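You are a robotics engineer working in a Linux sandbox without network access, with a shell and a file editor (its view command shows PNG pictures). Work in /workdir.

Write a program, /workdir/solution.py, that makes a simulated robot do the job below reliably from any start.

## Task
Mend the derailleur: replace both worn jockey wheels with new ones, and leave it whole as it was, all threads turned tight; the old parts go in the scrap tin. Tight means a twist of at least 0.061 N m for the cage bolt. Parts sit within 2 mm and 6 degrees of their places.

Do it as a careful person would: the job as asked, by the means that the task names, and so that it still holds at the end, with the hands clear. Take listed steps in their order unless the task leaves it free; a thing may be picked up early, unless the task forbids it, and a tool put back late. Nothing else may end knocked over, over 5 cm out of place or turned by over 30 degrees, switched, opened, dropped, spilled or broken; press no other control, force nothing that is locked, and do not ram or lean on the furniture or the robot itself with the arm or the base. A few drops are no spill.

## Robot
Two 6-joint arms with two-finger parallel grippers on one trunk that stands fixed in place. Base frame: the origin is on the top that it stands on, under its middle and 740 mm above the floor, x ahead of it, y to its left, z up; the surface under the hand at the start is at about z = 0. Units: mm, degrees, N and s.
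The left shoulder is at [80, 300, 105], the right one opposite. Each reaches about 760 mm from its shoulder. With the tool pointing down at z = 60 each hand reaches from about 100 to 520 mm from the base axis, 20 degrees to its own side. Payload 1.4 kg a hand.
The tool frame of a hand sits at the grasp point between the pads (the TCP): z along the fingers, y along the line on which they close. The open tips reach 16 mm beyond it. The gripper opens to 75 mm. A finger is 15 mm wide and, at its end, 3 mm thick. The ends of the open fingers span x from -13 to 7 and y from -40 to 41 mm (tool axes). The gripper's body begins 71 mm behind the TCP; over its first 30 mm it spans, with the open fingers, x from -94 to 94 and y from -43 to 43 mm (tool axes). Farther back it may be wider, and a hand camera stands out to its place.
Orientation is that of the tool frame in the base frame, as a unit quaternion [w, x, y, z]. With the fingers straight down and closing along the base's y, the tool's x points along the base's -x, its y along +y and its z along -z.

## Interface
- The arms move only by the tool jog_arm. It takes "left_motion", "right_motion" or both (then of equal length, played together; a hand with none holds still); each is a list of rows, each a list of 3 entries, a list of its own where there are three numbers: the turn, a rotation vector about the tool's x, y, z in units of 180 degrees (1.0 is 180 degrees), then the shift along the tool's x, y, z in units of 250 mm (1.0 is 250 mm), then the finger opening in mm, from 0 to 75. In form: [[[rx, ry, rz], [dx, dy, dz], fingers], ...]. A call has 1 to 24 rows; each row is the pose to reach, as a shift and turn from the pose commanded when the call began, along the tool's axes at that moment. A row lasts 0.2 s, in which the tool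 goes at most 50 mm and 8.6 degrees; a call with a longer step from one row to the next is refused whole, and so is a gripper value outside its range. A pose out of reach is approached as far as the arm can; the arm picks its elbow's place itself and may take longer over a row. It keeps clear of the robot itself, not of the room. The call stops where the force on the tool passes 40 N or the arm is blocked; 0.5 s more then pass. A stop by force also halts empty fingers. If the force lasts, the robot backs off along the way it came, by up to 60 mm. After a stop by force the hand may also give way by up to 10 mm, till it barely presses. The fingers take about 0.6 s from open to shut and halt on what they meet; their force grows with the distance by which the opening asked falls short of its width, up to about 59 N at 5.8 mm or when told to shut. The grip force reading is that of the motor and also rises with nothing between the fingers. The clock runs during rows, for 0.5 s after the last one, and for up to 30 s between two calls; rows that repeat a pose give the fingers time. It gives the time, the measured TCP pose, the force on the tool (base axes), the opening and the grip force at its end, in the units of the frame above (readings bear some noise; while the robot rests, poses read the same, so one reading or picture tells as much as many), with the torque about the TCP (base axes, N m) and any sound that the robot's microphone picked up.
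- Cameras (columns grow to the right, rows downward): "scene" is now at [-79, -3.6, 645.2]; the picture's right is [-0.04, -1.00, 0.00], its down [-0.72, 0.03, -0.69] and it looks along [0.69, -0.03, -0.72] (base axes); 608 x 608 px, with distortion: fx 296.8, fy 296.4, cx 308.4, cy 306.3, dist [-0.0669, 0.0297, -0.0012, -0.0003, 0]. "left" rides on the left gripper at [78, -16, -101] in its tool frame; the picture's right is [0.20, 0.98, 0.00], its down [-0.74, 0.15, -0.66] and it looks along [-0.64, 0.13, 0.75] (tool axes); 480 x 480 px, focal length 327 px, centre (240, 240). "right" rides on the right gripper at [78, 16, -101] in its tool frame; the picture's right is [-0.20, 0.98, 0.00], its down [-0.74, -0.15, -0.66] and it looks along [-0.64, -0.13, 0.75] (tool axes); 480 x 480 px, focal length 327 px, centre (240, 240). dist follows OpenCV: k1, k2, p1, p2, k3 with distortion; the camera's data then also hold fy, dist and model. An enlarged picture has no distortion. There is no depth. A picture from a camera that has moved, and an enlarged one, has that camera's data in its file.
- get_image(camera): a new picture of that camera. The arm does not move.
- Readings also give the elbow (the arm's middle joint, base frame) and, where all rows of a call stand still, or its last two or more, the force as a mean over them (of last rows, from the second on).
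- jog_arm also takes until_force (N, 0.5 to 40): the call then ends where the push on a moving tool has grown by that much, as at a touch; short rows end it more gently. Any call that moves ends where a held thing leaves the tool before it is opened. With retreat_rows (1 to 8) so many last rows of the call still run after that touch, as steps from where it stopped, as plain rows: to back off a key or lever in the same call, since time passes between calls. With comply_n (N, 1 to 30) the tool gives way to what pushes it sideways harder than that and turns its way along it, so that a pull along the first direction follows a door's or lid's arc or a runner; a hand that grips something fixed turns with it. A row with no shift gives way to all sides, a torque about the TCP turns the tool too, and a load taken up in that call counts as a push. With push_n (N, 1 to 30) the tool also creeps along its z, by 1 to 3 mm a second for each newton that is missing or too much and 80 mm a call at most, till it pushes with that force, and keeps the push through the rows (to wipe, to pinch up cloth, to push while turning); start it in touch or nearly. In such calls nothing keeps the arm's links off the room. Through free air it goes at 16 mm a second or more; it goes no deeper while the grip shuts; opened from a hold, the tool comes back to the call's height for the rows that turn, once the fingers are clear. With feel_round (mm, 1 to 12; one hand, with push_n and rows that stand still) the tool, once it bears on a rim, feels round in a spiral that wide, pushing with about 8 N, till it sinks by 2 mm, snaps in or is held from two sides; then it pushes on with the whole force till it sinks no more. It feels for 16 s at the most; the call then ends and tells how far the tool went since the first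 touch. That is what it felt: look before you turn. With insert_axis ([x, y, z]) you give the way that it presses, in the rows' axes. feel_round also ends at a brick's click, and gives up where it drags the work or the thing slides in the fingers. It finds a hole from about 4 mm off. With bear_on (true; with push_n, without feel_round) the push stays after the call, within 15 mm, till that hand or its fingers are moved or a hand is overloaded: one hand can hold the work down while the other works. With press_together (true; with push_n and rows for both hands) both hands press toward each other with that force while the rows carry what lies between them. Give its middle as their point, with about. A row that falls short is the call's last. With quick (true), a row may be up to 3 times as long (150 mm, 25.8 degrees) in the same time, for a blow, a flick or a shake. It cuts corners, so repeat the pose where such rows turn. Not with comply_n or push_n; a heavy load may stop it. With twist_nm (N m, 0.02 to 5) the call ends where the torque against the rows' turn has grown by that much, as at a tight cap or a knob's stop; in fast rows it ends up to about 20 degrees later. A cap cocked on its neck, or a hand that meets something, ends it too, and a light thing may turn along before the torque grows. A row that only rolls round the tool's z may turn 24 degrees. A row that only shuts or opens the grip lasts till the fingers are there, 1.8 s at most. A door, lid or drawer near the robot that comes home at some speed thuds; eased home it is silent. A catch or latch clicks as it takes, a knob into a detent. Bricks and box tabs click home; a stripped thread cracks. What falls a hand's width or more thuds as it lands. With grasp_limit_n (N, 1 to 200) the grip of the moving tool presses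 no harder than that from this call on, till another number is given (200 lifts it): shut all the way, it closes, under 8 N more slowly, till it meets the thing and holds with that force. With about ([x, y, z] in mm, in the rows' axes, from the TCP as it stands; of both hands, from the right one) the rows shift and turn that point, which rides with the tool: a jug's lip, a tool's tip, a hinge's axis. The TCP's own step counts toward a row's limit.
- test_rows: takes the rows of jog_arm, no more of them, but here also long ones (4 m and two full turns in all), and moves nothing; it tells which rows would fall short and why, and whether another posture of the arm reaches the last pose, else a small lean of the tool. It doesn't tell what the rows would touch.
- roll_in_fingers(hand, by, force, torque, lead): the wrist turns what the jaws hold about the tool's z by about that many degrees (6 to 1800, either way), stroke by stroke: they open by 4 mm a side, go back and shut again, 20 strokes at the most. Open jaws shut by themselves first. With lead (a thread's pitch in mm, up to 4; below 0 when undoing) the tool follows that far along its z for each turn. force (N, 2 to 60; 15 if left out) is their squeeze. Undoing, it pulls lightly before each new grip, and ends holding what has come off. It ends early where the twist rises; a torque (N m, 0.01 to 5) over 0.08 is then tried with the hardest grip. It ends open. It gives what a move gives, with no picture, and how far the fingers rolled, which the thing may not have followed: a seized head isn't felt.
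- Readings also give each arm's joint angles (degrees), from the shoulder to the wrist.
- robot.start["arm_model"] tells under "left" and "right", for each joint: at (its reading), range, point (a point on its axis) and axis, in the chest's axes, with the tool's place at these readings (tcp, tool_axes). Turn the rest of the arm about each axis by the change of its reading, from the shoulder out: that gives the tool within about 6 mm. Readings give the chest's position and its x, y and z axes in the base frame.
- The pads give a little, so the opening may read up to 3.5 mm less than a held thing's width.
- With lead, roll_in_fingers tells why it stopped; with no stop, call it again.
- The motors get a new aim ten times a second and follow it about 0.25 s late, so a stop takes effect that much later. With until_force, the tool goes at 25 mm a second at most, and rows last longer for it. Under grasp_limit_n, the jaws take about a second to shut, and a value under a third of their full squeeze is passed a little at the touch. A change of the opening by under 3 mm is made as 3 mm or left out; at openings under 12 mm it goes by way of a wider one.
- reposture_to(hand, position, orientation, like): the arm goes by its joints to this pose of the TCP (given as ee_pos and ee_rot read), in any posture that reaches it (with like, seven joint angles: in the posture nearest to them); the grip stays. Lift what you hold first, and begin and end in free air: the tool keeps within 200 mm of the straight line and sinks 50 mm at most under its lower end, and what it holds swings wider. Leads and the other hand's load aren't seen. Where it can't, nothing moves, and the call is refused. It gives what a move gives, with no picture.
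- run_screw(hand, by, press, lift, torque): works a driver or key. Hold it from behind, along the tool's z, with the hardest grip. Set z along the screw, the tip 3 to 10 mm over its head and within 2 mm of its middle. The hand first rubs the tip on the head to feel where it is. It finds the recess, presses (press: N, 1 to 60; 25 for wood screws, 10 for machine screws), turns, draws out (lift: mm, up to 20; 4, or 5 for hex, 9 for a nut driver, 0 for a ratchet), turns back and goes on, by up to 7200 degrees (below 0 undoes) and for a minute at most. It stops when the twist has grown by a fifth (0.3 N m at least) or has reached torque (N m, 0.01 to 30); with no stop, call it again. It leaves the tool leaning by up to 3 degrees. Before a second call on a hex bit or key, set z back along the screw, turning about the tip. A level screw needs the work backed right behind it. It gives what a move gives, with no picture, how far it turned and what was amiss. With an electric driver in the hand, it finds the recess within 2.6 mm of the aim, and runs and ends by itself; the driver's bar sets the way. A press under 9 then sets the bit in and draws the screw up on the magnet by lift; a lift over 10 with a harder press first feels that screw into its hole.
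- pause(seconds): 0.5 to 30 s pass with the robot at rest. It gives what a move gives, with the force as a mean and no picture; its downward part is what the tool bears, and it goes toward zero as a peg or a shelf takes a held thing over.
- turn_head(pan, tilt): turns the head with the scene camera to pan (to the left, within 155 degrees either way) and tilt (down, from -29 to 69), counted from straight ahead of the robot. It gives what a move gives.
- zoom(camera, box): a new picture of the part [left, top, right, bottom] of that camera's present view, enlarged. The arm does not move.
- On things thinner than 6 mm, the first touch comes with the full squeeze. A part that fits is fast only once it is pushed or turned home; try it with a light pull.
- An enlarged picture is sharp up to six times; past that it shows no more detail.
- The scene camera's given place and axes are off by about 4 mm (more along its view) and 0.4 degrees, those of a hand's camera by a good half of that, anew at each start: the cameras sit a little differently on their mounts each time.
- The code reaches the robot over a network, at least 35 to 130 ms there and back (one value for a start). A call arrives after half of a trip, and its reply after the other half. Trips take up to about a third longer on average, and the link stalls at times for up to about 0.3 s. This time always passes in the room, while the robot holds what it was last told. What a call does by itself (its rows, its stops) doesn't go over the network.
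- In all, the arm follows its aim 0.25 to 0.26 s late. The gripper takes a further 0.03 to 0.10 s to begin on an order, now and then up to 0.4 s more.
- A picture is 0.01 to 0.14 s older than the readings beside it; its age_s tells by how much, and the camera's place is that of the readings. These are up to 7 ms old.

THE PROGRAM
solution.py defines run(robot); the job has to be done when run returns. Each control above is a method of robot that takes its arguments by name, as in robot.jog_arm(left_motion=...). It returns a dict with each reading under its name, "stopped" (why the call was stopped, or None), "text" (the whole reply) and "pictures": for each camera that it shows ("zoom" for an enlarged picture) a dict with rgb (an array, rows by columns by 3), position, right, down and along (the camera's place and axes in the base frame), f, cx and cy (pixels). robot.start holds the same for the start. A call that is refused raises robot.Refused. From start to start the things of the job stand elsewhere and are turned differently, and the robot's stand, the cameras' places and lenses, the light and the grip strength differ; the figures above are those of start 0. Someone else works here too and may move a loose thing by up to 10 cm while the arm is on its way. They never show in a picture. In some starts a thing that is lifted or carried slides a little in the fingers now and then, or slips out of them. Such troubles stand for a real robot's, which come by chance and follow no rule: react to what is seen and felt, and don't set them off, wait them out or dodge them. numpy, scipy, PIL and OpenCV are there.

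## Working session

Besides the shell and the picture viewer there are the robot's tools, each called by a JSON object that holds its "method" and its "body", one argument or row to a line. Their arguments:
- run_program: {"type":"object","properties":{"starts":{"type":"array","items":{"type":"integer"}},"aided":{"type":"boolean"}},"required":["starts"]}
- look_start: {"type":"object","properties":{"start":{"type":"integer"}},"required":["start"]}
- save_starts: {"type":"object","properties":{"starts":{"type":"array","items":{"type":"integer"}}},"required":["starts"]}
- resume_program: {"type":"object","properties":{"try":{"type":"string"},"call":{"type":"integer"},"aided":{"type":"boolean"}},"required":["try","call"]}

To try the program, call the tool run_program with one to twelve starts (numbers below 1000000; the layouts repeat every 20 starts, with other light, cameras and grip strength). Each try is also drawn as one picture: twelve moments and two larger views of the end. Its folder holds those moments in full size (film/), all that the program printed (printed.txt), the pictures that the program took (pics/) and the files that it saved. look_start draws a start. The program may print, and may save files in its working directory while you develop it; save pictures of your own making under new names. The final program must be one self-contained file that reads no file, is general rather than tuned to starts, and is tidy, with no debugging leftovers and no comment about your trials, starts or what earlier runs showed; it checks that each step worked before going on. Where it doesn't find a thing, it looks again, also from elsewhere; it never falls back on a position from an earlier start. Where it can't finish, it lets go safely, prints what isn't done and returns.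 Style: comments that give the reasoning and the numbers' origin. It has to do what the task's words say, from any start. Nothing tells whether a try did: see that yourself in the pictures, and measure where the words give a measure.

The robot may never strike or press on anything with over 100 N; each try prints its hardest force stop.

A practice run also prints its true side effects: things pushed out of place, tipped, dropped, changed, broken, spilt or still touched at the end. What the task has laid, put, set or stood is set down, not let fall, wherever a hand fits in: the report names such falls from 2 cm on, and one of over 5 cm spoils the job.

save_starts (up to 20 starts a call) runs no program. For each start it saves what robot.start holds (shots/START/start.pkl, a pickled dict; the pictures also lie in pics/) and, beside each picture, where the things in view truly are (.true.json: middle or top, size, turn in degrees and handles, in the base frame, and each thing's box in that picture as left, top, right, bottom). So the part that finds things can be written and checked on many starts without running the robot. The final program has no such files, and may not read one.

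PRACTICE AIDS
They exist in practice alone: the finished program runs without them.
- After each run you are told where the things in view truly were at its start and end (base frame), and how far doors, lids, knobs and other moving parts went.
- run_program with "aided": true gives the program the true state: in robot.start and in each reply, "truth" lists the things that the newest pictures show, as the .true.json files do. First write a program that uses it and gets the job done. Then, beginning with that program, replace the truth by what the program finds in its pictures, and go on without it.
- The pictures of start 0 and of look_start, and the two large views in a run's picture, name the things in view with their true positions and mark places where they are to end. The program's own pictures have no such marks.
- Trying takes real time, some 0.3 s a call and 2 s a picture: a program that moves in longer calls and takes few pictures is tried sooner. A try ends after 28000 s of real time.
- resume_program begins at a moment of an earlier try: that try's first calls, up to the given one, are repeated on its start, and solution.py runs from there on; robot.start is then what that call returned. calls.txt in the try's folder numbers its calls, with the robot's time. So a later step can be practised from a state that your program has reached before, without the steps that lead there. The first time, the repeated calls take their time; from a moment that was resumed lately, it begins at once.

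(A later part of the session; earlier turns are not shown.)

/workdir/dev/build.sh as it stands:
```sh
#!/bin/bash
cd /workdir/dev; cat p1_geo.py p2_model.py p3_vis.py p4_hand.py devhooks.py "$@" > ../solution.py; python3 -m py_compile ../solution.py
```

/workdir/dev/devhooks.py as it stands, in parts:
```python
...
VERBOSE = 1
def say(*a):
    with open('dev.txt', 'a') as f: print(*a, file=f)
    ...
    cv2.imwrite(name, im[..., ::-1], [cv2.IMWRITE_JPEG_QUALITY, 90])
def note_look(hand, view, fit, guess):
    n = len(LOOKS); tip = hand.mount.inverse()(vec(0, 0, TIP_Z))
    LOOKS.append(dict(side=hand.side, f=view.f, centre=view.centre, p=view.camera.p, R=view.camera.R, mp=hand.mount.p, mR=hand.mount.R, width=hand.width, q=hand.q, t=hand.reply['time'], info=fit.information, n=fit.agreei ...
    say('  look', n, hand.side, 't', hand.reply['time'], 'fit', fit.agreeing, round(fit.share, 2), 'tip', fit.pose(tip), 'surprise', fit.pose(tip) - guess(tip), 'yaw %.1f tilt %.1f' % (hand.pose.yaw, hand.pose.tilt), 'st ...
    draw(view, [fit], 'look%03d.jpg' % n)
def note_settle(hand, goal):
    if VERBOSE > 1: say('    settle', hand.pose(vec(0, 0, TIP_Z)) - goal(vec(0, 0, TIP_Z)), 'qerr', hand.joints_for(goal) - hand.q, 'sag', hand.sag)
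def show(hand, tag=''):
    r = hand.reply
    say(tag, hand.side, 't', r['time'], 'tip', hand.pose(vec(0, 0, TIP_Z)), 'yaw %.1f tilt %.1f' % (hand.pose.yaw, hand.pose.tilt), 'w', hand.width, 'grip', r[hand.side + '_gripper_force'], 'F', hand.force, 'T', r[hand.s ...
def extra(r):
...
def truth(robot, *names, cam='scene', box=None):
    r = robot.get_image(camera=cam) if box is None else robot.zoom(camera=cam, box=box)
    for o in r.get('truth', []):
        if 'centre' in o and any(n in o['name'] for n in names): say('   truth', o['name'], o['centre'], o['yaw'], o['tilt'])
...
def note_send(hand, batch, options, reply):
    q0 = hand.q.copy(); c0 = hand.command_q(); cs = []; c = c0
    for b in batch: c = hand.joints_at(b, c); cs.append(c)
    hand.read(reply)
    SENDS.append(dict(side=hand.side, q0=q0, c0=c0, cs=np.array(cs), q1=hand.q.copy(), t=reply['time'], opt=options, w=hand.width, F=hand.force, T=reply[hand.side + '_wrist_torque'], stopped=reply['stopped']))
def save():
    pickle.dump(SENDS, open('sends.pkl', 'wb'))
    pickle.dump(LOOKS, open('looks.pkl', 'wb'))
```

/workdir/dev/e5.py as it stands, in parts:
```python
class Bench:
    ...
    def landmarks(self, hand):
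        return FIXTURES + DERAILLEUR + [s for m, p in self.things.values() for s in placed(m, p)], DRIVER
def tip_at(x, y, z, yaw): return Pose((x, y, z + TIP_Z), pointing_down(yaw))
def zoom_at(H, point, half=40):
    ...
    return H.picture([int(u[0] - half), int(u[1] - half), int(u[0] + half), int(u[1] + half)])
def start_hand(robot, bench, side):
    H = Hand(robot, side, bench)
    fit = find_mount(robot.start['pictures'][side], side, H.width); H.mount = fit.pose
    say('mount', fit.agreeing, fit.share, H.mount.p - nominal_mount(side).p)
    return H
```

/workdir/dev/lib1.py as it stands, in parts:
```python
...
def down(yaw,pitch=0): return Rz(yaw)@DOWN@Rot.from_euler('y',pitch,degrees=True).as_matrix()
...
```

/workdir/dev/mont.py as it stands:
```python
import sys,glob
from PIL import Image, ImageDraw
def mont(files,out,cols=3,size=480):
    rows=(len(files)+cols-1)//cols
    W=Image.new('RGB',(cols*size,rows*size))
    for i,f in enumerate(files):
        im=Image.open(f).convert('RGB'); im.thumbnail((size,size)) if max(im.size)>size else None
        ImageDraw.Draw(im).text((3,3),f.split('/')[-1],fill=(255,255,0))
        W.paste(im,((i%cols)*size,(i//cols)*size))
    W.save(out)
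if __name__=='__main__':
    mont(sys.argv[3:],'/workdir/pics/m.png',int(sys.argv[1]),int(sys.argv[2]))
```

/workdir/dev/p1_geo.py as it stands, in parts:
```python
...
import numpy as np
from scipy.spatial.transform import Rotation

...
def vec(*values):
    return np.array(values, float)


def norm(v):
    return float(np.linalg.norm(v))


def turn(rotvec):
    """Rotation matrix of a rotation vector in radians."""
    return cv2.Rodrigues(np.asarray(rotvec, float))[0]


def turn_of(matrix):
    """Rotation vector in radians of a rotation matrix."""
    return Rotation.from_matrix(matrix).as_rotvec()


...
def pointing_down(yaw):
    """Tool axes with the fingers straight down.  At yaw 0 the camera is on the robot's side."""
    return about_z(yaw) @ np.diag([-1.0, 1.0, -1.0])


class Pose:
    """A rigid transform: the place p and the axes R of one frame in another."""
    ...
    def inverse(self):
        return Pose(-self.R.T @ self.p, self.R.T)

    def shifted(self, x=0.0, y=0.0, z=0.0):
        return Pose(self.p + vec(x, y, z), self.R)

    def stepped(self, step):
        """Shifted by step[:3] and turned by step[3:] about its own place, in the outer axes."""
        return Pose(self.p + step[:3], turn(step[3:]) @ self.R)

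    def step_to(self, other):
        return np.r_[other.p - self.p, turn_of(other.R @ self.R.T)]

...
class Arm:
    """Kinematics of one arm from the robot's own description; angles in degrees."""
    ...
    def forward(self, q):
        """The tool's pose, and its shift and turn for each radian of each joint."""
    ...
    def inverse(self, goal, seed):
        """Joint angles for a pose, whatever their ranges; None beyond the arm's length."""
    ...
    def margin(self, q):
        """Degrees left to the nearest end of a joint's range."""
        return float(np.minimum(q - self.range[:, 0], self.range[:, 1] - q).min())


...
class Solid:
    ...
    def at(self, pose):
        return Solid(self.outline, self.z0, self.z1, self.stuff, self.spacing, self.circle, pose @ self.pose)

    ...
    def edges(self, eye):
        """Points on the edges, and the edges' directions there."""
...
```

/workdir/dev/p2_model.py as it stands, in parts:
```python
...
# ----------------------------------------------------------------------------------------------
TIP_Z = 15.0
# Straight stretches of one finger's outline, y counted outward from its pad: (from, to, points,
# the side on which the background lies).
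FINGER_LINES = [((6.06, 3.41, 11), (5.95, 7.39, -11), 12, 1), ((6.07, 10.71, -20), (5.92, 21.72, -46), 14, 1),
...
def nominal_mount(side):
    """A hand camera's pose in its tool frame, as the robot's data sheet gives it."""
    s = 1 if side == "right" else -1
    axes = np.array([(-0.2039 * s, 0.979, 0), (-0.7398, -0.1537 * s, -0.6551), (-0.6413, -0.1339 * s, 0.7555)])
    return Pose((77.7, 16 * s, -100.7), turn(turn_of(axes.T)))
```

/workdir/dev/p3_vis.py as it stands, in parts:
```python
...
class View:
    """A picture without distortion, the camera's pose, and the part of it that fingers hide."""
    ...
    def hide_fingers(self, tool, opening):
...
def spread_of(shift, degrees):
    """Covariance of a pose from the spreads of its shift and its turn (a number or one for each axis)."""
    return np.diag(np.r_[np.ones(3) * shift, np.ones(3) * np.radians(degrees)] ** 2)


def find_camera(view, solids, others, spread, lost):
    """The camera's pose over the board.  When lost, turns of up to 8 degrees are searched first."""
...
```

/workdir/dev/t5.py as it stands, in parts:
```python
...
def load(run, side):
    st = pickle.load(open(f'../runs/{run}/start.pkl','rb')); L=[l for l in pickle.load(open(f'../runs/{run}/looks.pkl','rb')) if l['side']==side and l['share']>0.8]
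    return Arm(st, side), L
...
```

```bash
cd /workdir; tail -qn 5 runs/010_start*/dev.txt
```

```text
fast tip [-2.74  3.41  2.29] [0.63 1.06 1.43] lag [ 0.5  -0.15  2.19 -2.23  1.49  0.35] [0.21 0.11 0.25 0.25 0.11 0.18] creep [-0.07 -0.14 -0.15] [0.17 0.18 0.34]
mid tip [-3.48  2.29  1.15] [0.57 0.62 0.74] lag [ 0.54  0.05  1.64 -1.95  1.44  0.32] [0.13 0.13 0.15 0.1  0.12 0.15] creep [-0.05 -0.04 -0.02] [0.07 0.07 0.05]
slow tip [-4.49  2.88  0.94] [0.42 0.82 0.81] lag [ 0.37  0.01  1.63 -2.02  1.48  0.19] [0.12 0.12 0.19 0.1  0.15 0.17] creep [ 0.   -0.05 -0.06] [0.09 0.05 0.04]
dither tip [-3.83  1.71 -2.04] [0.57 0.87 0.85] lag [ 0.38 -0.3   1.32 -1.69  1.1   0.3 ] [0.12 0.15 0.13 0.16 0.07 0.17] creep [ 0.05 -0.03  0.01] [0.08 0.09 0.06]
dither2 tip [-3.35  1.31 -2.59] [0.83 0.78 1.2 ] lag [ 0.48 -0.49  1.42 -1.76  1.12  0.44] [0.09 0.23 0.36 0.27 0.08 0.19] creep [ 0.01 -0.01  0.02] [0.03 0.07 0.04]
fast tip [-2.33  3.11  2.1 ] [0.73 0.63 1.49] lag [ 0.21 -0.62  2.86 -2.68  1.94  0.19] [0.1  0.14 0.42 0.31 0.04 0.22] creep [ 0.02 -0.05 -0.05] [0.04 0.07 0.05]
mid tip [-1.09  2.76  0.93] [1.04 0.57 1.85] lag [ 0.44 -0.79  2.87 -2.56  2.07  0.26] [0.11 0.23 0.58 0.35 0.12 0.11] creep [ 0.03 -0.09 -0.08] [0.05 0.05 0.04]
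slow tip [-0.43  2.18  0.39] [0.56 0.7  1.  ] lag [ 0.51 -0.65  2.52 -2.26  2.    0.48] [0.11 0.21 0.19 0.16 0.11 0.18] creep [ 0.04 -0.03 -0.04] [0.07 0.05 0.07]
dither tip [ 1.46  0.41 -4.2 ] [0.45 1.17 1.32] lag [ 0.7  -1.15  2.23 -1.97  1.66  0.75] [0.07 0.1  0.29 0.13 0.09 0.09] creep [-0.1   0.03  0.02] [0.13 0.07 0.06]
dither2 tip [ 1.5   0.28 -4.55] [0.75 1.02 1.85] lag [ 0.76 -1.08  2.03 -1.81  1.77  0.78] [0.1  0.16 0.43 0.23 0.06 0.07] creep [0.01 0.02 0.01] [0.07 0.06 0.07]
```

```bash
cd /workdir/dev; cat > p4_hand.py <<'E'

# ----------------------------------------------------------------------------------------------
# Moving.
# ----------------------------------------------------------------------------------------------
class Trouble(Exception):
    """A step that could not be done."""


def camera_of(picture):
    axes = np.array([picture["right"], picture["down"], picture["along"]]).T
    return Pose(picture["position"], turn(turn_of(axes)))


def tips_at(place, z, yaw):
    """The tool's pose with the fingertips over a place, at a height, pointing straight down."""
    return Pose((place[0], place[1], z + TIP_Z), pointing_down(yaw))


class Hand:
    """One arm, steered by where its camera shows it to be rather than by where it reads."""

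    # Degrees by which each link trails its motor (play in the gears) and, with sliding friction
    # added, its command.  Both lie against the way that the joint last went.
    PLAY = vec(0.14, 0.02, 0.01, 0.04, 0.03, 0.06)
    TRAIL = vec(0.28, 0.42, 0.3, 0.25, 0.3, 0.26)

    def __init__(self, robot, side, bench):
        self.robot, self.side, self.bench = robot, side, bench
        self.arm = Arm(robot.start, side)
        self.mount = nominal_mount(side)
        self.q, self.heading = self.arm.at.copy(), np.zeros(6)
        self.read(robot.start)
        self.opening = 75.0
        # The commanded pose is never read out; it is followed by adding up the rows.  It begins
        # with the fingers straight down.  sag is command minus reading with no friction acting.
        self.command = Pose(self.reading.p, pointing_down(0))
        self.sag = self.command_q() - self.q
        # Kalman state: true minus read joint angles (degrees), the error of the board's pose as
        # this arm's foot has it, and the error of the tool's pose on the wrist.
        self.state = np.zeros(18)
        self.spread = block_diag(np.diag(vec(2, 2, 3, 4, 2, 3) ** 2), spread_of((10, 10, 1.5), 0.8), spread_of(0.4, 0.2))
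        self.seen_at = None

    # -- where the hand is ----------------------------------------------------------------------
    def read(self, reply):
        w, x, y, z = reply[self.side + "_ee_rot"]
        self.q = np.array(reply[self.side + "_joint angles"])[Arm.JOINTS]
        self.take_reading(Pose(reply[self.side + "_ee_pos"], Rotation.from_quat([x, y, z, w]).as_matrix()))
        self.width = reply[self.side + "_width"]
        self.force = np.array(reply[self.side + "_contact_force"])
        self.reply = reply

    def take_reading(self, pose):
        """The pose reads finer than the joint angles do, so they are worked back from it."""
        self.reading = pose
        self.q = self.joints_at(pose, self.q) - self.PLAY * self.heading

    def joints_at(self, pose, seed):
        q = self.arm.inverse(pose, seed)
        return seed if q is None else q

    def command_q(self):
        return self.joints_at(self.command, self.q)

    def pose_at(self, q, state):
        board, wrist = self.bench.board.stepped(state[6:12]), Pose().stepped(state[12:])
        return board.inverse() @ self.arm.forward(q + state[:6])[0] @ wrist

    @property
    def pose(self):
        """The tool's true pose in the board frame."""
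        return self.pose_at(self.q, self.state)

    @property
    def tips(self):
        return self.pose(vec(0, 0, TIP_Z))

    def joints_for(self, pose, seed=None):
        """The readings at which the tool truly has a pose; None where the arm is too short."""
        board, wrist = self.bench.board.stepped(self.state[6:12]), Pose().stepped(self.state[12:])
        q = self.arm.inverse(board @ pose @ wrist.inverse(), (self.q if seed is None else seed) + self.state[:6])
        return None if q is None else q - self.state[:6]

    def picture(self, box_=None):
        if box_ is None:
            picture = self.robot.get_image(camera=self.side)["pictures"][self.side]
        else:
            picture = self.robot.zoom(camera=self.side, box=box_)["pictures"]["zoom"]
        # The arm creeps on after a call; the picture's data hold the newest reading.
        self.take_reading(camera_of(picture) @ nominal_mount(self.side).inverse())
        return picture

    def view_of(self, picture):
        view = View(picture, self.pose @ self.mount)
        view.hide_fingers(self.pose, self.width)
        return view

    def zoom(self, point, half=20.0):
        """An enlarged view of what lies within half mm of a point."""
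        local = (self.pose @ self.mount).inverse()(point)
        reach = float(np.clip(half * HAND_F / local[2], 40, 240))  # six times is as sharp as it gets
        u, v = np.clip(240 + HAND_F * local[:2] / local[2], reach, 480 - reach)
        return self.view_of(self.picture([round(edge) for edge in (u - reach, v - reach, u + reach, v + reach)]))

    def look(self):
        """Takes a picture, finds the hand's pose over the board in it and learns from that."""
        view = self.view_of(self.picture())
        # Which way the play lies is not sure, and the arm bends otherwise as it goes along.
        moved = np.abs(self.q - self.seen_at).max() if self.seen_at is not None else 0.0
        self.spread[:6, :6] += np.diag((0.5 * self.PLAY + 0.04 + 0.001 * min(moved, 60)) ** 2)
        guess = view.camera
        slopes = np.array([guess.step_to(self.pose_at(self.q, self.state + 1e-4 * unit) @ self.mount) / 1e-4
                           for unit in np.eye(len(self.state))]).T
        spread = slopes @ self.spread @ slopes.T
        solids, others = self.bench.landmarks(self)
        for lost in ([True] if self.seen_at is None else [False, True]):
            view.camera = guess
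            fit = find_camera(view, solids, others, spread * (4 if lost else 1), lost)
            change = guess.step_to(fit.pose)
            # A fit more than about seven spreads from the guess has caught on the wrong edges.
            if fit.agreeing >= 60 and fit.share > 0.6 and change @ np.linalg.solve(spread, change) < (200 if lost else 50):
                self.state += self.spread @ slopes.T @ np.linalg.solve(spread, change)
                self.spread = np.linalg.inv(np.linalg.inv(self.spread) + slopes.T @ fit.information @ slopes)
                self.seen_at = self.q.copy()
                note_look(self, view, fit, guess, change @ np.linalg.solve(spread, change))  # DEV
                return view
        note_look(self, view, fit, guess, -change @ np.linalg.solve(spread, change))  # DEV
        return None

    # -- moving it ------------------------------------------------------------------------------
    def send(self, commands, opening=None, **options):
        """Plays commanded poses as rows; the reason for a stop, if there was one."""
        self.opening = self.opening if opening is None else float(opening)
        for first in range(0, len(commands), 24):
            batch, back = commands[first:first + 24], self.command.inverse()
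            rows = [[list(turn_of(row.R) / np.pi), list(row.p / 250), self.opening] for row in (back @ c for c in batch)]
            reply = self.robot.jog_arm(**{self.side + "_motion": rows}, **options)
            note_send(self, batch, options, reply)  # DEV
            self.read(reply)
            self.command = batch[-1]
            if reply["stopped"] or "out of reach" in reply["text"]:
                self.forget_command()
                return reply["stopped"] or "out of reach"
        return None

    def forget_command(self):
        """After a stop or a built-in move, the command is taken to lie where the arm rests."""
        self.command = self.arm.forward(self.q + self.sag)[0]

    def follow(self, poses, opening=None, idle=0.03, urge=0.0, **options):
        """Takes the tool through true poses, one to a row, each joint led by its friction."""
        q, last, commands = self.q, self.command, []
        lead, heading = self.command_q() - self.q, self.heading
        for pose in poses:
            goal = self.joints_for(pose, q)
            if goal is None or self.arm.margin(goal + self.sag) < 0.7:
                raise Trouble("the %s hand cannot reach %s" % (self.side, np.round(pose.p)))
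            # A joint that has next to nothing to do keeps its command, so that it stays put.
            going = np.abs(goal - q) > idle
            heading = np.where(going, np.sign(goal - q), heading)
            lead = np.where(going, self.sag + (self.TRAIL + urge) * heading, lead)
            q = np.where(going, goal, q)
            command = self.arm.forward(q + lead)[0]
            step = last.step_to(command)
            parts = int(max(norm(step[:3]) / 48, np.degrees(norm(step[3:])) / 8.4)) + 1
            commands += [last.stepped(step * (k + 1) / parts) for k in range(parts)]
            last = command
        self.heading = heading
        return self.send(commands + [last], opening, **options)

    def line(self, goal, speed=150.0, start=None):
        """Poses on the straight way to a goal, at a speed in mm/s; a row lasts 0.2 s."""
        start = start or self.pose
        step = start.step_to(goal)
        count = int(max(norm(step[:3]) / (0.2 * speed), np.degrees(norm(step[3:])) / 7)) + 1
        return [start.stepped(step * (k + 1) / count) for k in range(count)]

    def glide(self, poses, opening=None, **options):
        """A move through free air; how far the joints that slid fall short tells their sag."""
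        before = self.q
        stopped = self.follow(poses, opening, **options)
        if not stopped:
            short = self.joints_for(poses[-1]) - self.q
            self.sag += np.where(np.abs(self.q - before) > 0.2, np.clip(0.5 * short, -0.6, 0.6), 0.0)
        return stopped

    def move(self, goal, speed=150.0, opening=None, **options):
        return self.glide(self.line(goal, speed), opening, **options)

    def miss(self, goal):
        return self.tips - goal(vec(0, 0, TIP_Z))

    def settle(self, goal, across=0.8, height=1.0, tries=8):
        """Nudges the hand till its fingertips are that near a goal.

        A joint sticks, then jumps, and lands some 0.15 degrees at random; so only the joints
        that are off are sent again, and those that stuck are urged on a little harder.
        """
        urge = np.zeros(6)
        for _ in range(tries):
            note_settle(self, goal)  # DEV
            miss, before = self.miss(goal), self.q
            if norm(miss[:2]) < across and abs(miss[2]) < height:
                return True
            off = np.abs(self.joints_for(goal) - before)
            idle = min(0.2, 0.6 * off[:5].max())
            self.glide([goal], idle=idle, urge=urge)
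            urge = np.where((off > idle) & (np.abs(self.q - before) < 0.4 * off), urge + 0.1, 0.0)
        return False

    def fingers(self, opening, **options):
        return self.send([self.command] * 2, opening, **options)
E
python3 - <<'E'
s=open('p1_geo.py').read()
s=s.replace("from scipy.spatial.transform import Rotation","from scipy.linalg import block_diag\nfrom scipy.spatial.transform import Rotation")
open('p1_geo.py','w').write(s)
s=open('p2_model.py').read()
s=s.replace("TIP_Z = 15.0\n","TIP_Z = 15.0\nHAND_F = 327.0  # a hand camera's focal length in px\n")
open('p2_model.py','w').write(s)
s=open('devhooks.py').read()
s=s.replace("def note_look(hand, view, fit, guess):","def note_look(hand, view, fit, guess, chi):")
s=s.replace("say('  look', n,","if VERBOSE > 0 or chi < 0 or chi > 20: say('  look', n,").replace("'state', hand.state)","'chi %.0f' % chi)")
s=s.replace("q0 = hand.q.copy(); c0","CALLS[1] = reply['time']; q0 = hand.q.copy(); c0")
s=s.replace("say(tag, hand.side, 't', r['time'], 'tip'","say(tag, hand.side[0], 't', r['time'], 'tip'")
s+='''
CALLS = [0, 0]
class Counted:
    def __init__(self, robot): self._r = robot; self.start = robot.start; self.Refused = robot.Refused
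    def __getattr__(self, name):
        f = getattr(self._r, name)
        def g(**k):
            r = f(**k); CALLS[0] += 1
            if 'truth' in r: self.truth = r['truth']
            return r
        return g
def checkpoint(name, robot, obj):
    class P(pickle.Pickler):
        def persistent_id(self, o):
            if o is robot: return 'robot'
            if isinstance(o, type) and globals().get(o.__name__) is o and o.__module__ == Pose.__module__: return o.__name__
            if isinstance(o, Solid): return None
    with open('ck_%s.pkl' % name, 'wb') as f: P(f).dump((CALLS[0], obj))
    say('CHECKPOINT', name, 'call', CALLS[0])
def restore(path, robot):
    class U(pickle.Unpickler):
        def persistent_load(self, i): return robot if i == 'robot' else globals()[i]
    CALLS[0], obj = U(open(path, 'rb')).load()
    return obj
'''
open('devhooks.py','w').write(s)
s=open('e5.py').read()
s=s[:s.index('def tip_at')]+'''def tip_at(x, y, z, yaw): return tips_at((x, y), z, yaw)
def arc(x, y, z0, z1, a, b, step=7.5):
    n = int(abs(b - a) / step) + 1
    return [tip_at(x, y, z0 + (z1 - z0) * (k + 1) / n, a + (b - a) * (k + 1) / n) for k in range(n)]
'''+s[s.index('def start_hand'):]
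open('e5.py','w').write(s)
E
cat > e9.py <<'E'
def run(robot):
    global VERBOSE
    robot = Counted(robot)
    try:
        bench = Bench(robot); H = start_hand(robot, bench, 'right')
        H.move(Pose(bench.board.inverse()(vec(280, -290, 135)), pointing_down(0)))
        H.move(tip_at(-45, -50, 105, 45)); H.look()
        X, Y = -40, -36; A, B = -40, 140
        H.move(tip_at(X, Y, 80, 45), opening=20); H.look()
        H.move(tip_at(X, Y, 75, B)); H.look()
        z = 59.6
        for k in range(15):
            if k == 10: checkpoint('s10', robot, (bench, H, z))
            H.glide(arc(X, Y, z + 4, z + 4, B, A + 45) + arc(X, Y, z + 4, z + 1, A + 45, A), opening=19)
            if k in (0, 1, 8): H.look()
            n = CALLS[0]; ok = H.settle(tip_at(X, Y, z, A), 1.5, 1.0); n = CALLS[0] - n
            H.fingers(0, grasp_limit_n=30); t0 = H.tips
            H.follow(arc(X, Y, z, z + .4, A, B)); z += .4
            show(H, 'settled %s %d %s full' % (ok, n, t0))
            if k in (0, 1, 8): H.look()
            if k >= 10:
                H.follow([tip_at(X, Y, z + 2.5, B)]); show(H, ' pull'); H.zoom((X, Y, 60)); truth(robot, 'bolt', 'plate', cam='right')
                H.follow([tip_at(X, Y, z, B)])
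            H.fingers(19)
            if k >= 10: H.zoom((X, Y, 60)); truth(robot, 'bolt', cam='right')
    finally: save()
E
./build.sh e5.py e9.py
```

```text
(no output)
```

{"method": "run_program", "body": {
  "starts": [0],
  "aided": true
}}

```text
start 0: the program ran to its end; ended at 269 s after 138 calls; force stops 0; side effects: none; picture: runs/011_start0/film.png
truly, at the start (base frame, mm): red jockey wheel middle [265.0, 90.0, 25.0], turned -90.0 degrees; red jockey wheel middle [265.0, 175.0, 25.0], turned -90.0 degrees; silver cage plate middle [295.0, -55.0, 56.0], turned -90.0 degrees; worn jockey wheel middle [295.0, -19.0, 50.0], turned -90.0 degrees; worn jockey wheel middle [295.0, -91.0, 50.0], turned -90.0 degrees; scrap tin top [380.0, -270.0, 13.0], turned -90.0 degrees; scrap tin middle [380.0, -270.0, 22.0], turned -90.0 degrees; yellow hex driver middle [420.0, -165.0, 71.0], turned -90.0 degrees; derailleur job board middle [335.0, -55.0, 25.0], turned -90.0 degrees; long-cage derailleur middle [349.0, -30.0, 32.0], turned -90.0 degrees; derailleur leaflet middle [594.0, -30.0, 133.0], turned -91.0 degrees
truly, at the end (base frame, mm): red jockey wheel middle [265.0, 90.0, 25.0], turned -90.0 degrees; red jockey wheel middle [265.0, 175.0, 25.0], turned -90.0 degrees; silver cage plate middle [295.0, -55.0, 56.0], turned -90.0 degrees; cage bolt middle [295.0, -19.0, 57.0], turned -90.0 degrees; cage bolt middle [295.0, -91.0, 62.0], turned 110.0 degrees; worn jockey wheel middle [295.0, -19.0, 50.0], turned -90.0 degrees; worn jockey wheel middle [295.0, -91.0, 50.0], turned -90.0 degrees; scrap tin top [380.0, -270.0, 13.0], turned -90.0 degrees; derailleur job board middle [335.0, -55.0, 25.0], turned -90.0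 degrees; long-cage derailleur middle [349.0, -30.0, 32.0], turned -90.0 degrees; scrap tin middle [380.0, -270.0, 22.0], turned -90.0 degrees; derailleur leaflet middle [594.0, -30.0, 133.0], turned -91.0 degrees
```

```bash
cd /workdir; grep -v -- "-1[89].0, 57" runs/011_start0/dev.txt | cut -c1-190; python3 dev/mont.py 5 300 runs/011_start0/pics/*zoom.png
```

```text
mount 79 0.8586956521739131 [0.6  3.08 0.7 ]
  look 0 right t 4.0 fit 294 0.93 tip [-36.94 -61.42 105.39] surprise [  7.82 -13.2   -3.33] yaw 45.3 tilt 2.3 chi 2
  look 1 right t 6.0 fit 219 0.88 tip [-38.08 -37.6   81.88] surprise [-0.12 -1.51 -0.65] yaw 45.0 tilt 0.5 chi 7
  look 2 right t 9.9 fit 261 0.88 tip [-38.38 -38.06  74.58] surprise [ 0.66 -1.75 -1.34] yaw 140.0 tilt 0.3 chi 3
  look 3 right t 16.8 fit 247 0.9 tip [-41.4  -35.84  59.7 ] surprise [1.18 0.65 0.85] yaw -39.7 tilt 0.3 chi 3
settled True 0 [-41.46 -36.1   59.47] full r t 25.1 tip [-40.28 -36.41  60.92] yaw 139.4 tilt 0.3 w 7.0 grip 48.4 F [3.1 2.9 0.6] T [0.0, 0.0, -0.06]  
  look 4 right t 25.1 fit 271 0.89 tip [-39.67 -37.12  60.64] surprise [ 0.02 -0.11 -0.7 ] yaw 139.6 tilt 0.2 chi 2
  look 5 right t 33.6 fit 255 0.86 tip [-38.47 -35.98  60.97] surprise [ 0.21 -0.03  0.72] yaw -40.3 tilt 0.1 chi 1
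settled True 1 [-41.1  -36.16  59.97] full r t 42.8 tip [-40.18 -36.53  60.88] yaw 139.4 tilt 0.2 w 7.0 grip 48.8 F [1.6 2.6 0. ] T [-0.11, -0.04, -0.05]  
  look 6 right t 42.8 fit 270 0.88 tip [-39.67 -37.13  60.83] surprise [ 0.02 -0.15 -0.13] yaw 139.5 tilt 0.3 chi 1
settled True 0 [-40.54 -36.06  60.8 ] full r t 58.9 tip [-39.74 -36.69  61.76] yaw 139.6 tilt 0.3 w 6.2 grip 45.6 F [2.4 2.2 0.2] T [-0.06, 0.01, -0.05]  
settled True 0 [-39.68 -37.43  61.42] full r t 75.0 tip [-40.45 -36.49  62.33] yaw 139.6 tilt 0.5 w 6.2 grip 52.4 F [2.4 1.9 0.3] T [-0.04, 0.04, -0.04]  
settled True 0 [-41.16 -36.07  61.99] full r t 91.1 tip [-40.01 -36.18  62.46] yaw 139.4 tilt 0.3 w 6.2 grip 49.1 F [ 2.   2.4 -0.9] T [-0.03, -0.02, 0.02]  
settled True 0 [-39.67 -36.3   62.71] full r t 107.0 tip [-40.41 -35.84  63.75] yaw 139.6 tilt 0.6 w 6.2 grip 52.2 F [3.3 4.3 0.2] T [-0.04, 0.02, -0.09]  
settled True 1 [-40.59 -36.27  61.2 ] full r t 123.9 tip [-40.12 -36.14  61.77] yaw 139.6 tilt 0.2 w 6.6 grip 50.5 F [3.7 1.2 0.9] T [0.0, -0.01, -0.06]  
settled True 0 [-40.16 -37.13  63.12] full r t 139.9 tip [-40.81 -35.6   63.72] yaw 139.7 tilt 0.4 w 6.2 grip 53.7 F [2.4 1.4 0.5] T [0.03, 0.08, -0.01]  
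  look 7 right t 147.7 fit 271 0.89 tip [-38.9  -35.1   64.32] surprise [0.5  0.14 0.27] yaw -40.1 tilt 0.1 chi 1
settled True 1 [-39.34 -36.37  63.36] full r t 157.3 tip [-39.89 -35.83  64.41] yaw 139.6 tilt 0.5 w 6.2 grip 47.5 F [2.  3.  0.1] T [-0.06, 0.03, -0.07]  
  look 8 right t 157.3 fit 288 0.91 tip [-39.99 -36.42  64.03] surprise [-0.24  0.03 -0.49] yaw 139.9 tilt 0.5 chi 1
settled True 1 [-40.68 -35.85  63.77] full r t 174.7 tip [-39.23 -36.48  64.22] yaw 139.7 tilt 0.4 w 6.2 grip 49.8 F [ 3.8  2.2 -0.6] T [-0.07, 0.06, -0.04]  
CHECKPOINT s10 call 77
settled True 0 [-40.2  -36.12  64.63] full r t 191.1 tip [-39.5  -36.08  65.36] yaw 139.9 tilt 0.6 w 6.2 grip 28.8 F [3.1 3.  0.9] T [-0.05, 0.11, -0.01]  
 pull r t 192.1 tip [-39.84 -36.63  65.29] yaw 139.9 tilt 0.5 w 6.2 grip 29.1 F [-1.5 -2.  -1.7] T [0.02, -0.04, -0.03]  
   truth silver cage plate [295.0, -55.0, 56.0] -90.0 0
   truth cage bolt [295.0, -91.0, 61.0] 109.0 0
   truth cage bolt [295.0, -91.0, 61.0] 109.0 0
settled True 1 [-40.43 -36.39  63.64] full r t 210.6 tip [-39.35 -35.81  66.17] yaw 139.8 tilt 0.5 w 6.6 grip 49.4 F [2.  2.2 0. ] T [-0.03, -0.01, -0.01]  
 pull r t 211.6 tip [-40.02 -36.92  66.22] yaw 140.0 tilt 0.3 w 6.6 grip 50.2 F [-1.  -1.4 -1.4] T [0.07, -0.02, 0.02]  
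   truth silver cage plate [295.0, -55.0, 56.0] -90.0 0
   truth cage bolt [294.0, -92.0, 64.0] -70.0 0
   truth cage bolt [295.0, -92.0, 62.0] -71.0 0
settled True 0 [-39.61 -35.82  64.51] full r t 229.0 tip [-39.26 -35.98  66.67] yaw 139.7 tilt 0.5 w 6.2 grip 46.2 F [ 1.6  1.2 -0.2] T [-0.04, 0.0, -0.03]  
 pull r t 230.0 tip [-39.69 -37.19  67.92] yaw 140.0 tilt 0.1 w 6.2 grip 46.4 F [-1.2 -0.6 -1.4] T [0.06, 0.01, -0.01]  
   truth silver cage plate [295.0, -55.0, 56.0] -90.0 0
   truth cage bolt [295.0, -92.0, 65.0] 106.0 0
   truth cage bolt [295.0, -20.0, 57.0] -90.0 0
   truth cage bolt [295.0, -92.0, 62.0] 106.0 0
settled True 0 [-40.48 -36.6   65.7 ] full r t 247.1 tip [-39.61 -36.15  67.13] yaw 139.9 tilt 0.6 w 6.2 grip 54.9 F [1.7 2.5 0.6] T [-0.02, -0.04, -0.03]  
 pull r t 248.1 tip [-39.96 -37.54  68.5 ] yaw 140.1 tilt 0.2 w 6.2 grip 54.3 F [-1.1 -1.  -1. ] T [0.03, -0.02, 0.03]  
   truth silver cage plate [295.0, -56.0, 56.0] -90.0 0
   truth cage bolt [295.0, -20.0, 57.0] -90.0 0
   truth cage bolt [295.0, -92.0, 65.0] -72.0 1
   truth cage bolt [295.0, -20.0, 57.0] -90.0 0
   truth cage bolt [295.0, -92.0, 62.0] -71.0 0
settled True 0 [-40.79 -36.37  66.22] full r t 265.8 tip [-39.47 -36.48  67.2 ] yaw 139.7 tilt 0.4 w 6.2 grip 54.3 F [1.9 2.4 1.4] T [0.0, 0.01, -0.06]  
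 pull r t 266.8 tip [-39.53 -36.7   67.79] yaw 139.9 tilt 0.3 w 6.2 grip 53.2 F [ 0.4 -0.5 -2.3] T [0.07, -0.02, 0.02]  
   truth silver cage plate [295.0, -55.0, 56.0] -90.0 0
   truth cage bolt [295.0, -91.0, 63.0] 110.0 0
   truth cage bolt [295.0, -91.0, 62.0] 110.0 0
```

View /workdir/pics/m.png

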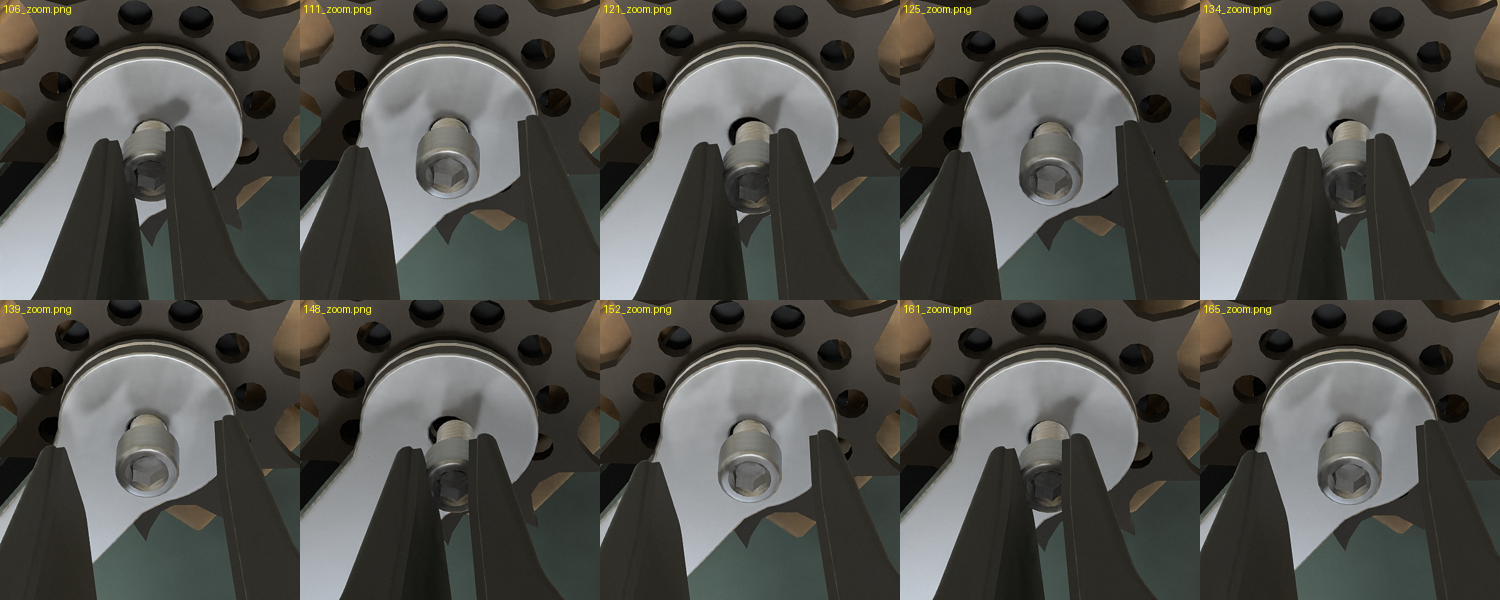

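```bash
cd /workdir/dev; cat > e10.py <<'E'
def strokes(H, X, Y, A, B, z, count, look=(0, 1), dz=.4):
    for k in range(count):
        H.glide(arc(X, Y, z + 4, z + 4, H.pose.yaw, A + 45 * np.sign(B - A)) + arc(X, Y, z + 4, z + 1, A + 45 * np.sign(B - A), A), opening=19)
        if k in look: H.look()
        ok = H.settle(tip_at(X, Y, z, A), 1.5, 1.0)
        H.fingers(0, grasp_limit_n=30)
        H.follow(arc(X, Y, z, z + dz, A, B)); z += dz
        if k in look: H.look()
        if k < count - 1: H.fingers(19)
    return z
def stow(robot, H, X, Y, z, hole, yaw):
    H.follow(arc(X, Y, z, z, H.pose.yaw, H.pose.yaw - 1)); H.look(); show(H, 'grip')
    held = H.pose.inverse()(vec(X, Y, 55.8)); say('bolt tip in tool', held)
    H.move(H.pose.shifted(z=12), 30); show(H, 'lifted'); H.zoom(H.tips - vec(0, 0, 8), 18); truth(robot, 'bolt', 'plate', cam=H.side)
    def over(z): R = pointing_down(yaw); return Pose(vec(*hole, z) - R @ held, R)
    H.move(Pose(H.pose.p, pointing_down(yaw))); H.move(over(66)); H.move(over(36), 60); H.look()
    H.settle(over(31), .5); H.look(); H.settle(over(31), .5); H.zoom(vec(*hole, 27), 18); show(H, 'hover')
    H.follow(H.line(over(19), 15)); show(H, 'in'); say('tip', H.pose(held)); H.zoom(vec(*hole, 27), 18); truth(robot, 'bolt', cam=H.side)
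    H.fingers(16); H.move(H.pose.shifted(z=15), 40); H.zoom(vec(*hole, 27), 18); truth(robot, 'bolt', cam=H.side)
    H.move(H.pose.shifted(z=35))
def run(robot):
    robot = Counted(robot)
    try:
        bench, H, z = restore('/workdir/runs/011_start0/ck_s10.pkl', robot)
        z = strokes(H, -40, -36, -40, 140, z, 3, look=())
        stow(robot, H, -40, -36, z, (-95, -129), 45)
        bench.things.pop(('bolt', 0))
        H.move(tip_at(-40, 0, 80, 50)); H.look(); H.zoom(vec(-40, -36, 58), 18); H.move(tip_at(-40, 36, 72, 50)); H.look()
        z = strokes(H, -40, 36, -15, 115, 59.6, 18, dz=.29)
        checkpoint('b2', robot, (bench, H, z))
        stow(robot, H, -40, 36, z, (-95, -101), 50)
        bench.things.pop(('bolt', 1))
        checkpoint('bolts', robot, (bench, H))
    finally: save()
E
./build.sh e5.py e10.py
```

```text
(no output)
```

{"method": "resume_program", "body": {
  "try": "011_start0",
  "call": 77,
  "aided": true
}}

```text
start 0: the program ran to its end; ended at 506 s after 169 calls; force stops 0; side effects: none; picture: runs/012_start0/film.png
truly, at the start (base frame, mm): red jockey wheel middle [265.0, 90.0, 25.0], turned -90.0 degrees; red jockey wheel middle [265.0, 175.0, 25.0], turned -90.0 degrees; silver cage plate middle [295.0, -55.0, 56.0], turned -90.0 degrees; worn jockey wheel middle [295.0, -19.0, 50.0], turned -90.0 degrees; worn jockey wheel middle [295.0, -91.0, 50.0], turned -90.0 degrees; scrap tin top [380.0, -270.0, 13.0], turned -90.0 degrees; scrap tin middle [380.0, -270.0, 22.0], turned -90.0 degrees; yellow hex driver middle [420.0, -165.0, 71.0], turned -90.0 degrees; derailleur job board middle [335.0, -55.0, 25.0], turned -90.0 degrees; long-cage derailleur middle [349.0, -30.0, 32.0],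 turned -90.0 degrees; derailleur leaflet middle [594.0, -30.0, 133.0], turned -91.0 degrees
truly, at the end (base frame, mm): red jockey wheel middle [265.0, 90.0, 25.0], turned -90.0 degrees; red jockey wheel middle [265.0, 175.0, 25.0], turned -90.0 degrees; silver cage plate middle [295.0, -56.0, 56.0], turned -90.0 degrees; cage bolt middle [238.0, -158.0, 34.0], turned 20.0 degrees; cage bolt middle [240.0, -184.0, 26.0], turned 11.0 degrees; worn jockey wheel middle [295.0, -19.0, 50.0], turned -90.0 degrees; worn jockey wheel middle [295.0, -91.0, 50.0], turned -93.0 degrees; scrap tin top [380.0, -270.0, 13.0], turned -90.0 degrees; derailleur job board middle [335.0, -55.0, 25.0], turned -90.0 degrees; yellow hex driver middle [420.0, -165.0, 71.0], turned -90.0 degrees; scrap tin middle [380.0, -270.0, 22.0], turned -90.0 degrees; long-cage derailleur middle [349.0, -31.0, 32.0], turned -90.0 degrees; derailleur leaflet middle [594.0, -30.0, 133.0], turned -91.0 degrees
```

```bash
cd /workdir; cat runs/012_start0/dev.txt | cut -c1-190; python3 dev/mont.py 5 300 runs/012_start0/pics/*zoom.png
```

```text
  look 0 right t 224.2 fit 284 0.91 tip [-39.53 -36.83  66.55] surprise [-0.3  -0.06  0.38] yaw 138.8 tilt 0.5 chi 5
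grip r t 224.2 tip [-39.53 -36.83  66.55] yaw 138.8 tilt 0.5 w 6.6 grip 49.3 F [ 0.1 -2.4 -0.7] T [0.02, 0.05, 0.03]  
bolt tip in tool [-0.86 -0.24 25.75]
lifted r t 225.9 tip [-38.02 -37.63  78.98] yaw 138.8 tilt 0.9 w 6.6 grip 49.3 F [ 0.5 -0.1 -1.7] T [0.02, -0.03, -0.05]  
   truth silver cage plate [295.0, -56.0, 56.0] -90.0 0
   truth cage bolt [295.0, -20.0, 57.0] -90.0 0
   truth cage bolt [297.0, -93.0, 76.0] 105.0 1
  look 1 right t 232.8 fit 150 0.64 tip [ -95.22 -129.24   46.99] surprise [ 1.35 -0.26 -0.13] yaw 45.0 tilt 0.3 chi 2
  look 2 right t 240.1 fit 146 0.63 tip [ -95.42 -129.43   41.64] surprise [-0.03  0.37  0.04] yaw 45.1 tilt 0.2 chi 1
hover r t 240.1 tip [ -95.42 -129.43   41.64] yaw 45.1 tilt 0.2 w 6.6 grip 49.7 F [1.9 1.  0.2] T [-0.01, 0.02, 0.05]  
in r t 242.0 tip [ -95.66 -129.09   29.73] yaw 44.9 tilt 0.3 w 6.6 grip 50.1 F [ 0.  -0.3  1.5] T [-0.07, 0.02, 0.0]  
tip [ -94.83 -128.62   18.99]
   truth cage bolt [295.0, -20.0, 57.0] -90.0 0
   truth cage bolt [240.0, -184.0, 27.0] 11.0 0
   truth cage bolt [295.0, -20.0, 57.0] -90.0 0
   truth cage bolt [239.0, -184.0, 26.0] 11.0 0
  look 3 right t 247.9 fit 225 0.91 tip [-38.74   0.67  82.53] surprise [-0.33 -0.47 -0.37] yaw 50.1 tilt 0.4 chi 4
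  look 4 right t 249.5 fit 218 0.88 tip [-41.04  37.27  72.11] surprise [-0.04 -0.11 -0.18] yaw 50.1 tilt 0.3 chi 0
  look 5 right t 252.8 fit 231 0.89 tip [-40.61  37.11  59.19] surprise [ 0.02 -0.08 -0.34] yaw -15.1 tilt 0.4 chi 0
  look 6 right t 259.2 fit 215 0.88 tip [-39.59  34.37  59.79] surprise [-0.25  0.33 -0.3 ] yaw 114.9 tilt 0.2 chi 2
  look 7 right t 266.0 fit 220 0.93 tip [-39.1   35.77  58.6 ] surprise [ 0.2  -0.48  0.21] yaw -15.2 tilt 0.3 chi 1
  look 8 right t 275.6 fit 209 0.85 tip [-39.84  34.81  61.82] surprise [-0.22  0.35 -0.01] yaw 114.9 tilt 0.2 chi 1
CHECKPOINT b2 call 223
  look 9 right t 487.0 fit 213 0.84 tip [-39.93  35.62  67.11] surprise [-0.26  0.36  0.08] yaw 113.9 tilt 0.7 chi 2
grip r t 487.0 tip [-39.93  35.62  67.11] yaw 113.9 tilt 0.7 w 6.2 grip 47.6 F [-1.6 -3.  -1.3] T [0.05, 0.01, 0.05]  
bolt tip in tool [-0.31  0.04 26.31]
lifted r t 488.6 tip [-40.35  36.32  79.38] yaw 113.7 tilt 0.9 w 6.2 grip 47.7 F [-0.3  0.9 -1.5] T [0.02, -0.01, -0.06]  
   truth silver cage plate [295.0, -56.0, 56.0] -90.0 0
   truth cage bolt [295.0, -19.0, 76.0] 84.0 1
  look 10 right t 494.9 fit 171 0.67 tip [ -95.15 -101.88   49.12] surprise [0.39 0.38 0.65] yaw 49.9 tilt 0.4 chi 3
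  look 11 right t 497.1 fit 123 0.62 tip [ -94.65 -100.81   41.73] surprise [ 0.25  0.07 -0.02] yaw 50.1 tilt 0.2 chi 1
hover r t 499.4 tip [ -95.27 -101.64   42.49] yaw 50.1 tilt 0.1 w 6.2 grip 48.3 F [ 0.7 -0.7  0.6] T [0.02, -0.02, 0.07]  
in r t 501.3 tip [ -96.28 -102.12   36.88] yaw 50.1 tilt 0.1 w 6.2 grip 47.5 F [2.  1.  7.5] T [0.02, 0.08, -0.03]  
tip [ -96.08 -101.86   25.56]
   truth cage bolt [239.0, -157.0, 34.0] 20.0 0
   truth cage bolt [240.0, -184.0, 26.0] 11.0 0
   truth cage bolt [238.0, -158.0, 34.0] 20.0 0
   truth cage bolt [240.0, -184.0, 26.0] 11.0 0
CHECKPOINT bolts call 246
```

View /workdir/pics/m.png

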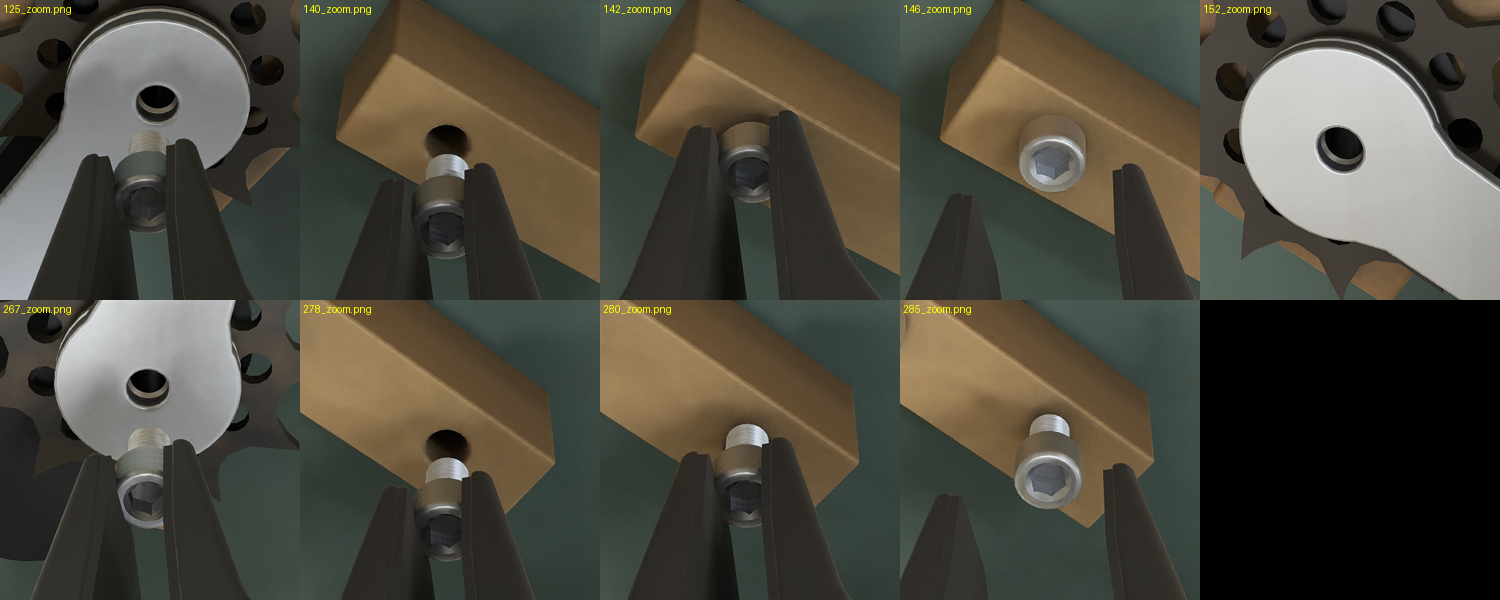

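```bash
cd /workdir/dev; python3 - <<'E'
s=open('e10.py').read()
open('e10a.py','w').write(s[:s.index('def stow')])
E
cat > e11.py <<'E'
def insert(H, held, hole, top, yaw, press=3.0):
    R = pointing_down(yaw); hole = vec(*hole)
    def over(xy, z): return Pose(vec(*xy, z) - R @ held, R)
    log = []
    for attempt in range(6):
        n = CALLS[0]; H.settle(over(hole, top + 2.5), .6, 1.3, 5); log.append('[%d]' % (CALLS[0] - n))
        H.follow(H.line(over(hole, top - press), 12))
        push = np.zeros(2)
        for k in range(5):
            at = H.pose(held); miss = at[:2] - hole; log.append('(%.1f %.1f z%.1f F%.0f)' % (*miss, at[2] - top, H.force[2]))
            if at[2] < top - 1.6: say('   IN', *log); return True
            push = 0.6 * push - miss / max(norm(miss), .3) * 1.0
            H.follow([over(hole + push, top - press - .5 * k)])
        H.glide([over(hole, top + 3)])
    say('   FAIL', *log)
def run(robot):
    global VERBOSE; VERBOSE = 0
    robot = Counted(robot)
    try:
        bench, H, z = restore('/workdir/runs/012_start0/ck_b2.pkl', robot)
        H.look(); held = H.pose.inverse()(vec(-40, 36, 54.9)); say(held)
        H.move(H.pose.shifted(z=12), 30); hole = (-95, -101); rng = np.random.default_rng(0)
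        H.move(tip_at(*hole, 80, 50))
        for k in range(14):
            yaw = rng.uniform(10, 90)
            H.move(tip_at(hole[0] + rng.uniform(-15, 15), hole[1] + rng.uniform(-15, 15), 58, yaw), 60)
            H.move(tip_at(*hole, 44, yaw), 40); H.look()
            insert(H, held, hole, 27, yaw); H.move(H.pose.shifted(z=12), 30)
        H.move(tip_at(*hole, 44, 50), 40); H.look(); insert(H, held, hole, 27, 50)
        H.follow(H.line(H.pose.shifted(z=19 - H.pose(held)[2]), 15)); show(H)
        H.fingers(16); H.move(H.pose.shifted(z=15), 40); truth(robot, 'bolt', cam=H.side)
        H.move(H.pose.shifted(z=35)); bench.things.pop(('bolt', 1))
        checkpoint('bolts', robot, (bench, H))
    finally: save()
E
./build.sh e5.py e10a.py e11.py
```

```text
(no output)
```

{"method": "resume_program", "body": {
  "try": "012_start0",
  "call": 223,
  "aided": true
}}

```text
start 0: the program ran to its end; ended at 635 s after 133 calls; force stops 0; side effects: none; picture: runs/013_start0/film.png
truly, at the start (base frame, mm): red jockey wheel middle [265.0, 90.0, 25.0], turned -90.0 degrees; red jockey wheel middle [265.0, 175.0, 25.0], turned -90.0 degrees; silver cage plate middle [295.0, -55.0, 56.0], turned -90.0 degrees; worn jockey wheel middle [295.0, -19.0, 50.0], turned -90.0 degrees; worn jockey wheel middle [295.0, -91.0, 50.0], turned -90.0 degrees; scrap tin top [380.0, -270.0, 13.0], turned -90.0 degrees; scrap tin middle [380.0, -270.0, 22.0], turned -90.0 degrees; yellow hex driver middle [420.0, -165.0, 71.0], turned -90.0 degrees; derailleur job board middle [335.0, -55.0, 25.0], turned -90.0 degrees; long-cage derailleur middle [349.0, -30.0, 32.0], turned -90.0 degrees; derailleur leaflet middle [594.0, -30.0, 133.0], turned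 -91.0 degrees
truly, at the end (base frame, mm): red jockey wheel middle [265.0, 90.0, 25.0], turned -90.0 degrees; red jockey wheel middle [265.0, 175.0, 25.0], turned -90.0 degrees; silver cage plate middle [295.0, -56.0, 56.0], turned -90.0 degrees; cage bolt middle [240.0, -156.0, 26.0], turned 20.0 degrees; cage bolt middle [240.0, -184.0, 26.0], turned 11.0 degrees; worn jockey wheel middle [295.0, -19.0, 50.0], turned -90.0 degrees; worn jockey wheel middle [295.0, -91.0, 50.0], turned -93.0 degrees; scrap tin top [380.0, -270.0, 13.0], turned -90.0 degrees; derailleur job board middle [335.0, -55.0, 25.0], turned -90.0 degrees; yellow hex driver middle [420.0, -165.0, 71.0], turned -90.0 degrees; scrap tin middle [380.0, -270.0, 22.0], turned -90.0 degrees; long-cage derailleur middle [349.0, -31.0, 32.0], turned -90.0 degrees; derailleur leaflet middle [594.0, -30.0, 133.0], turned -91.0 degrees
```

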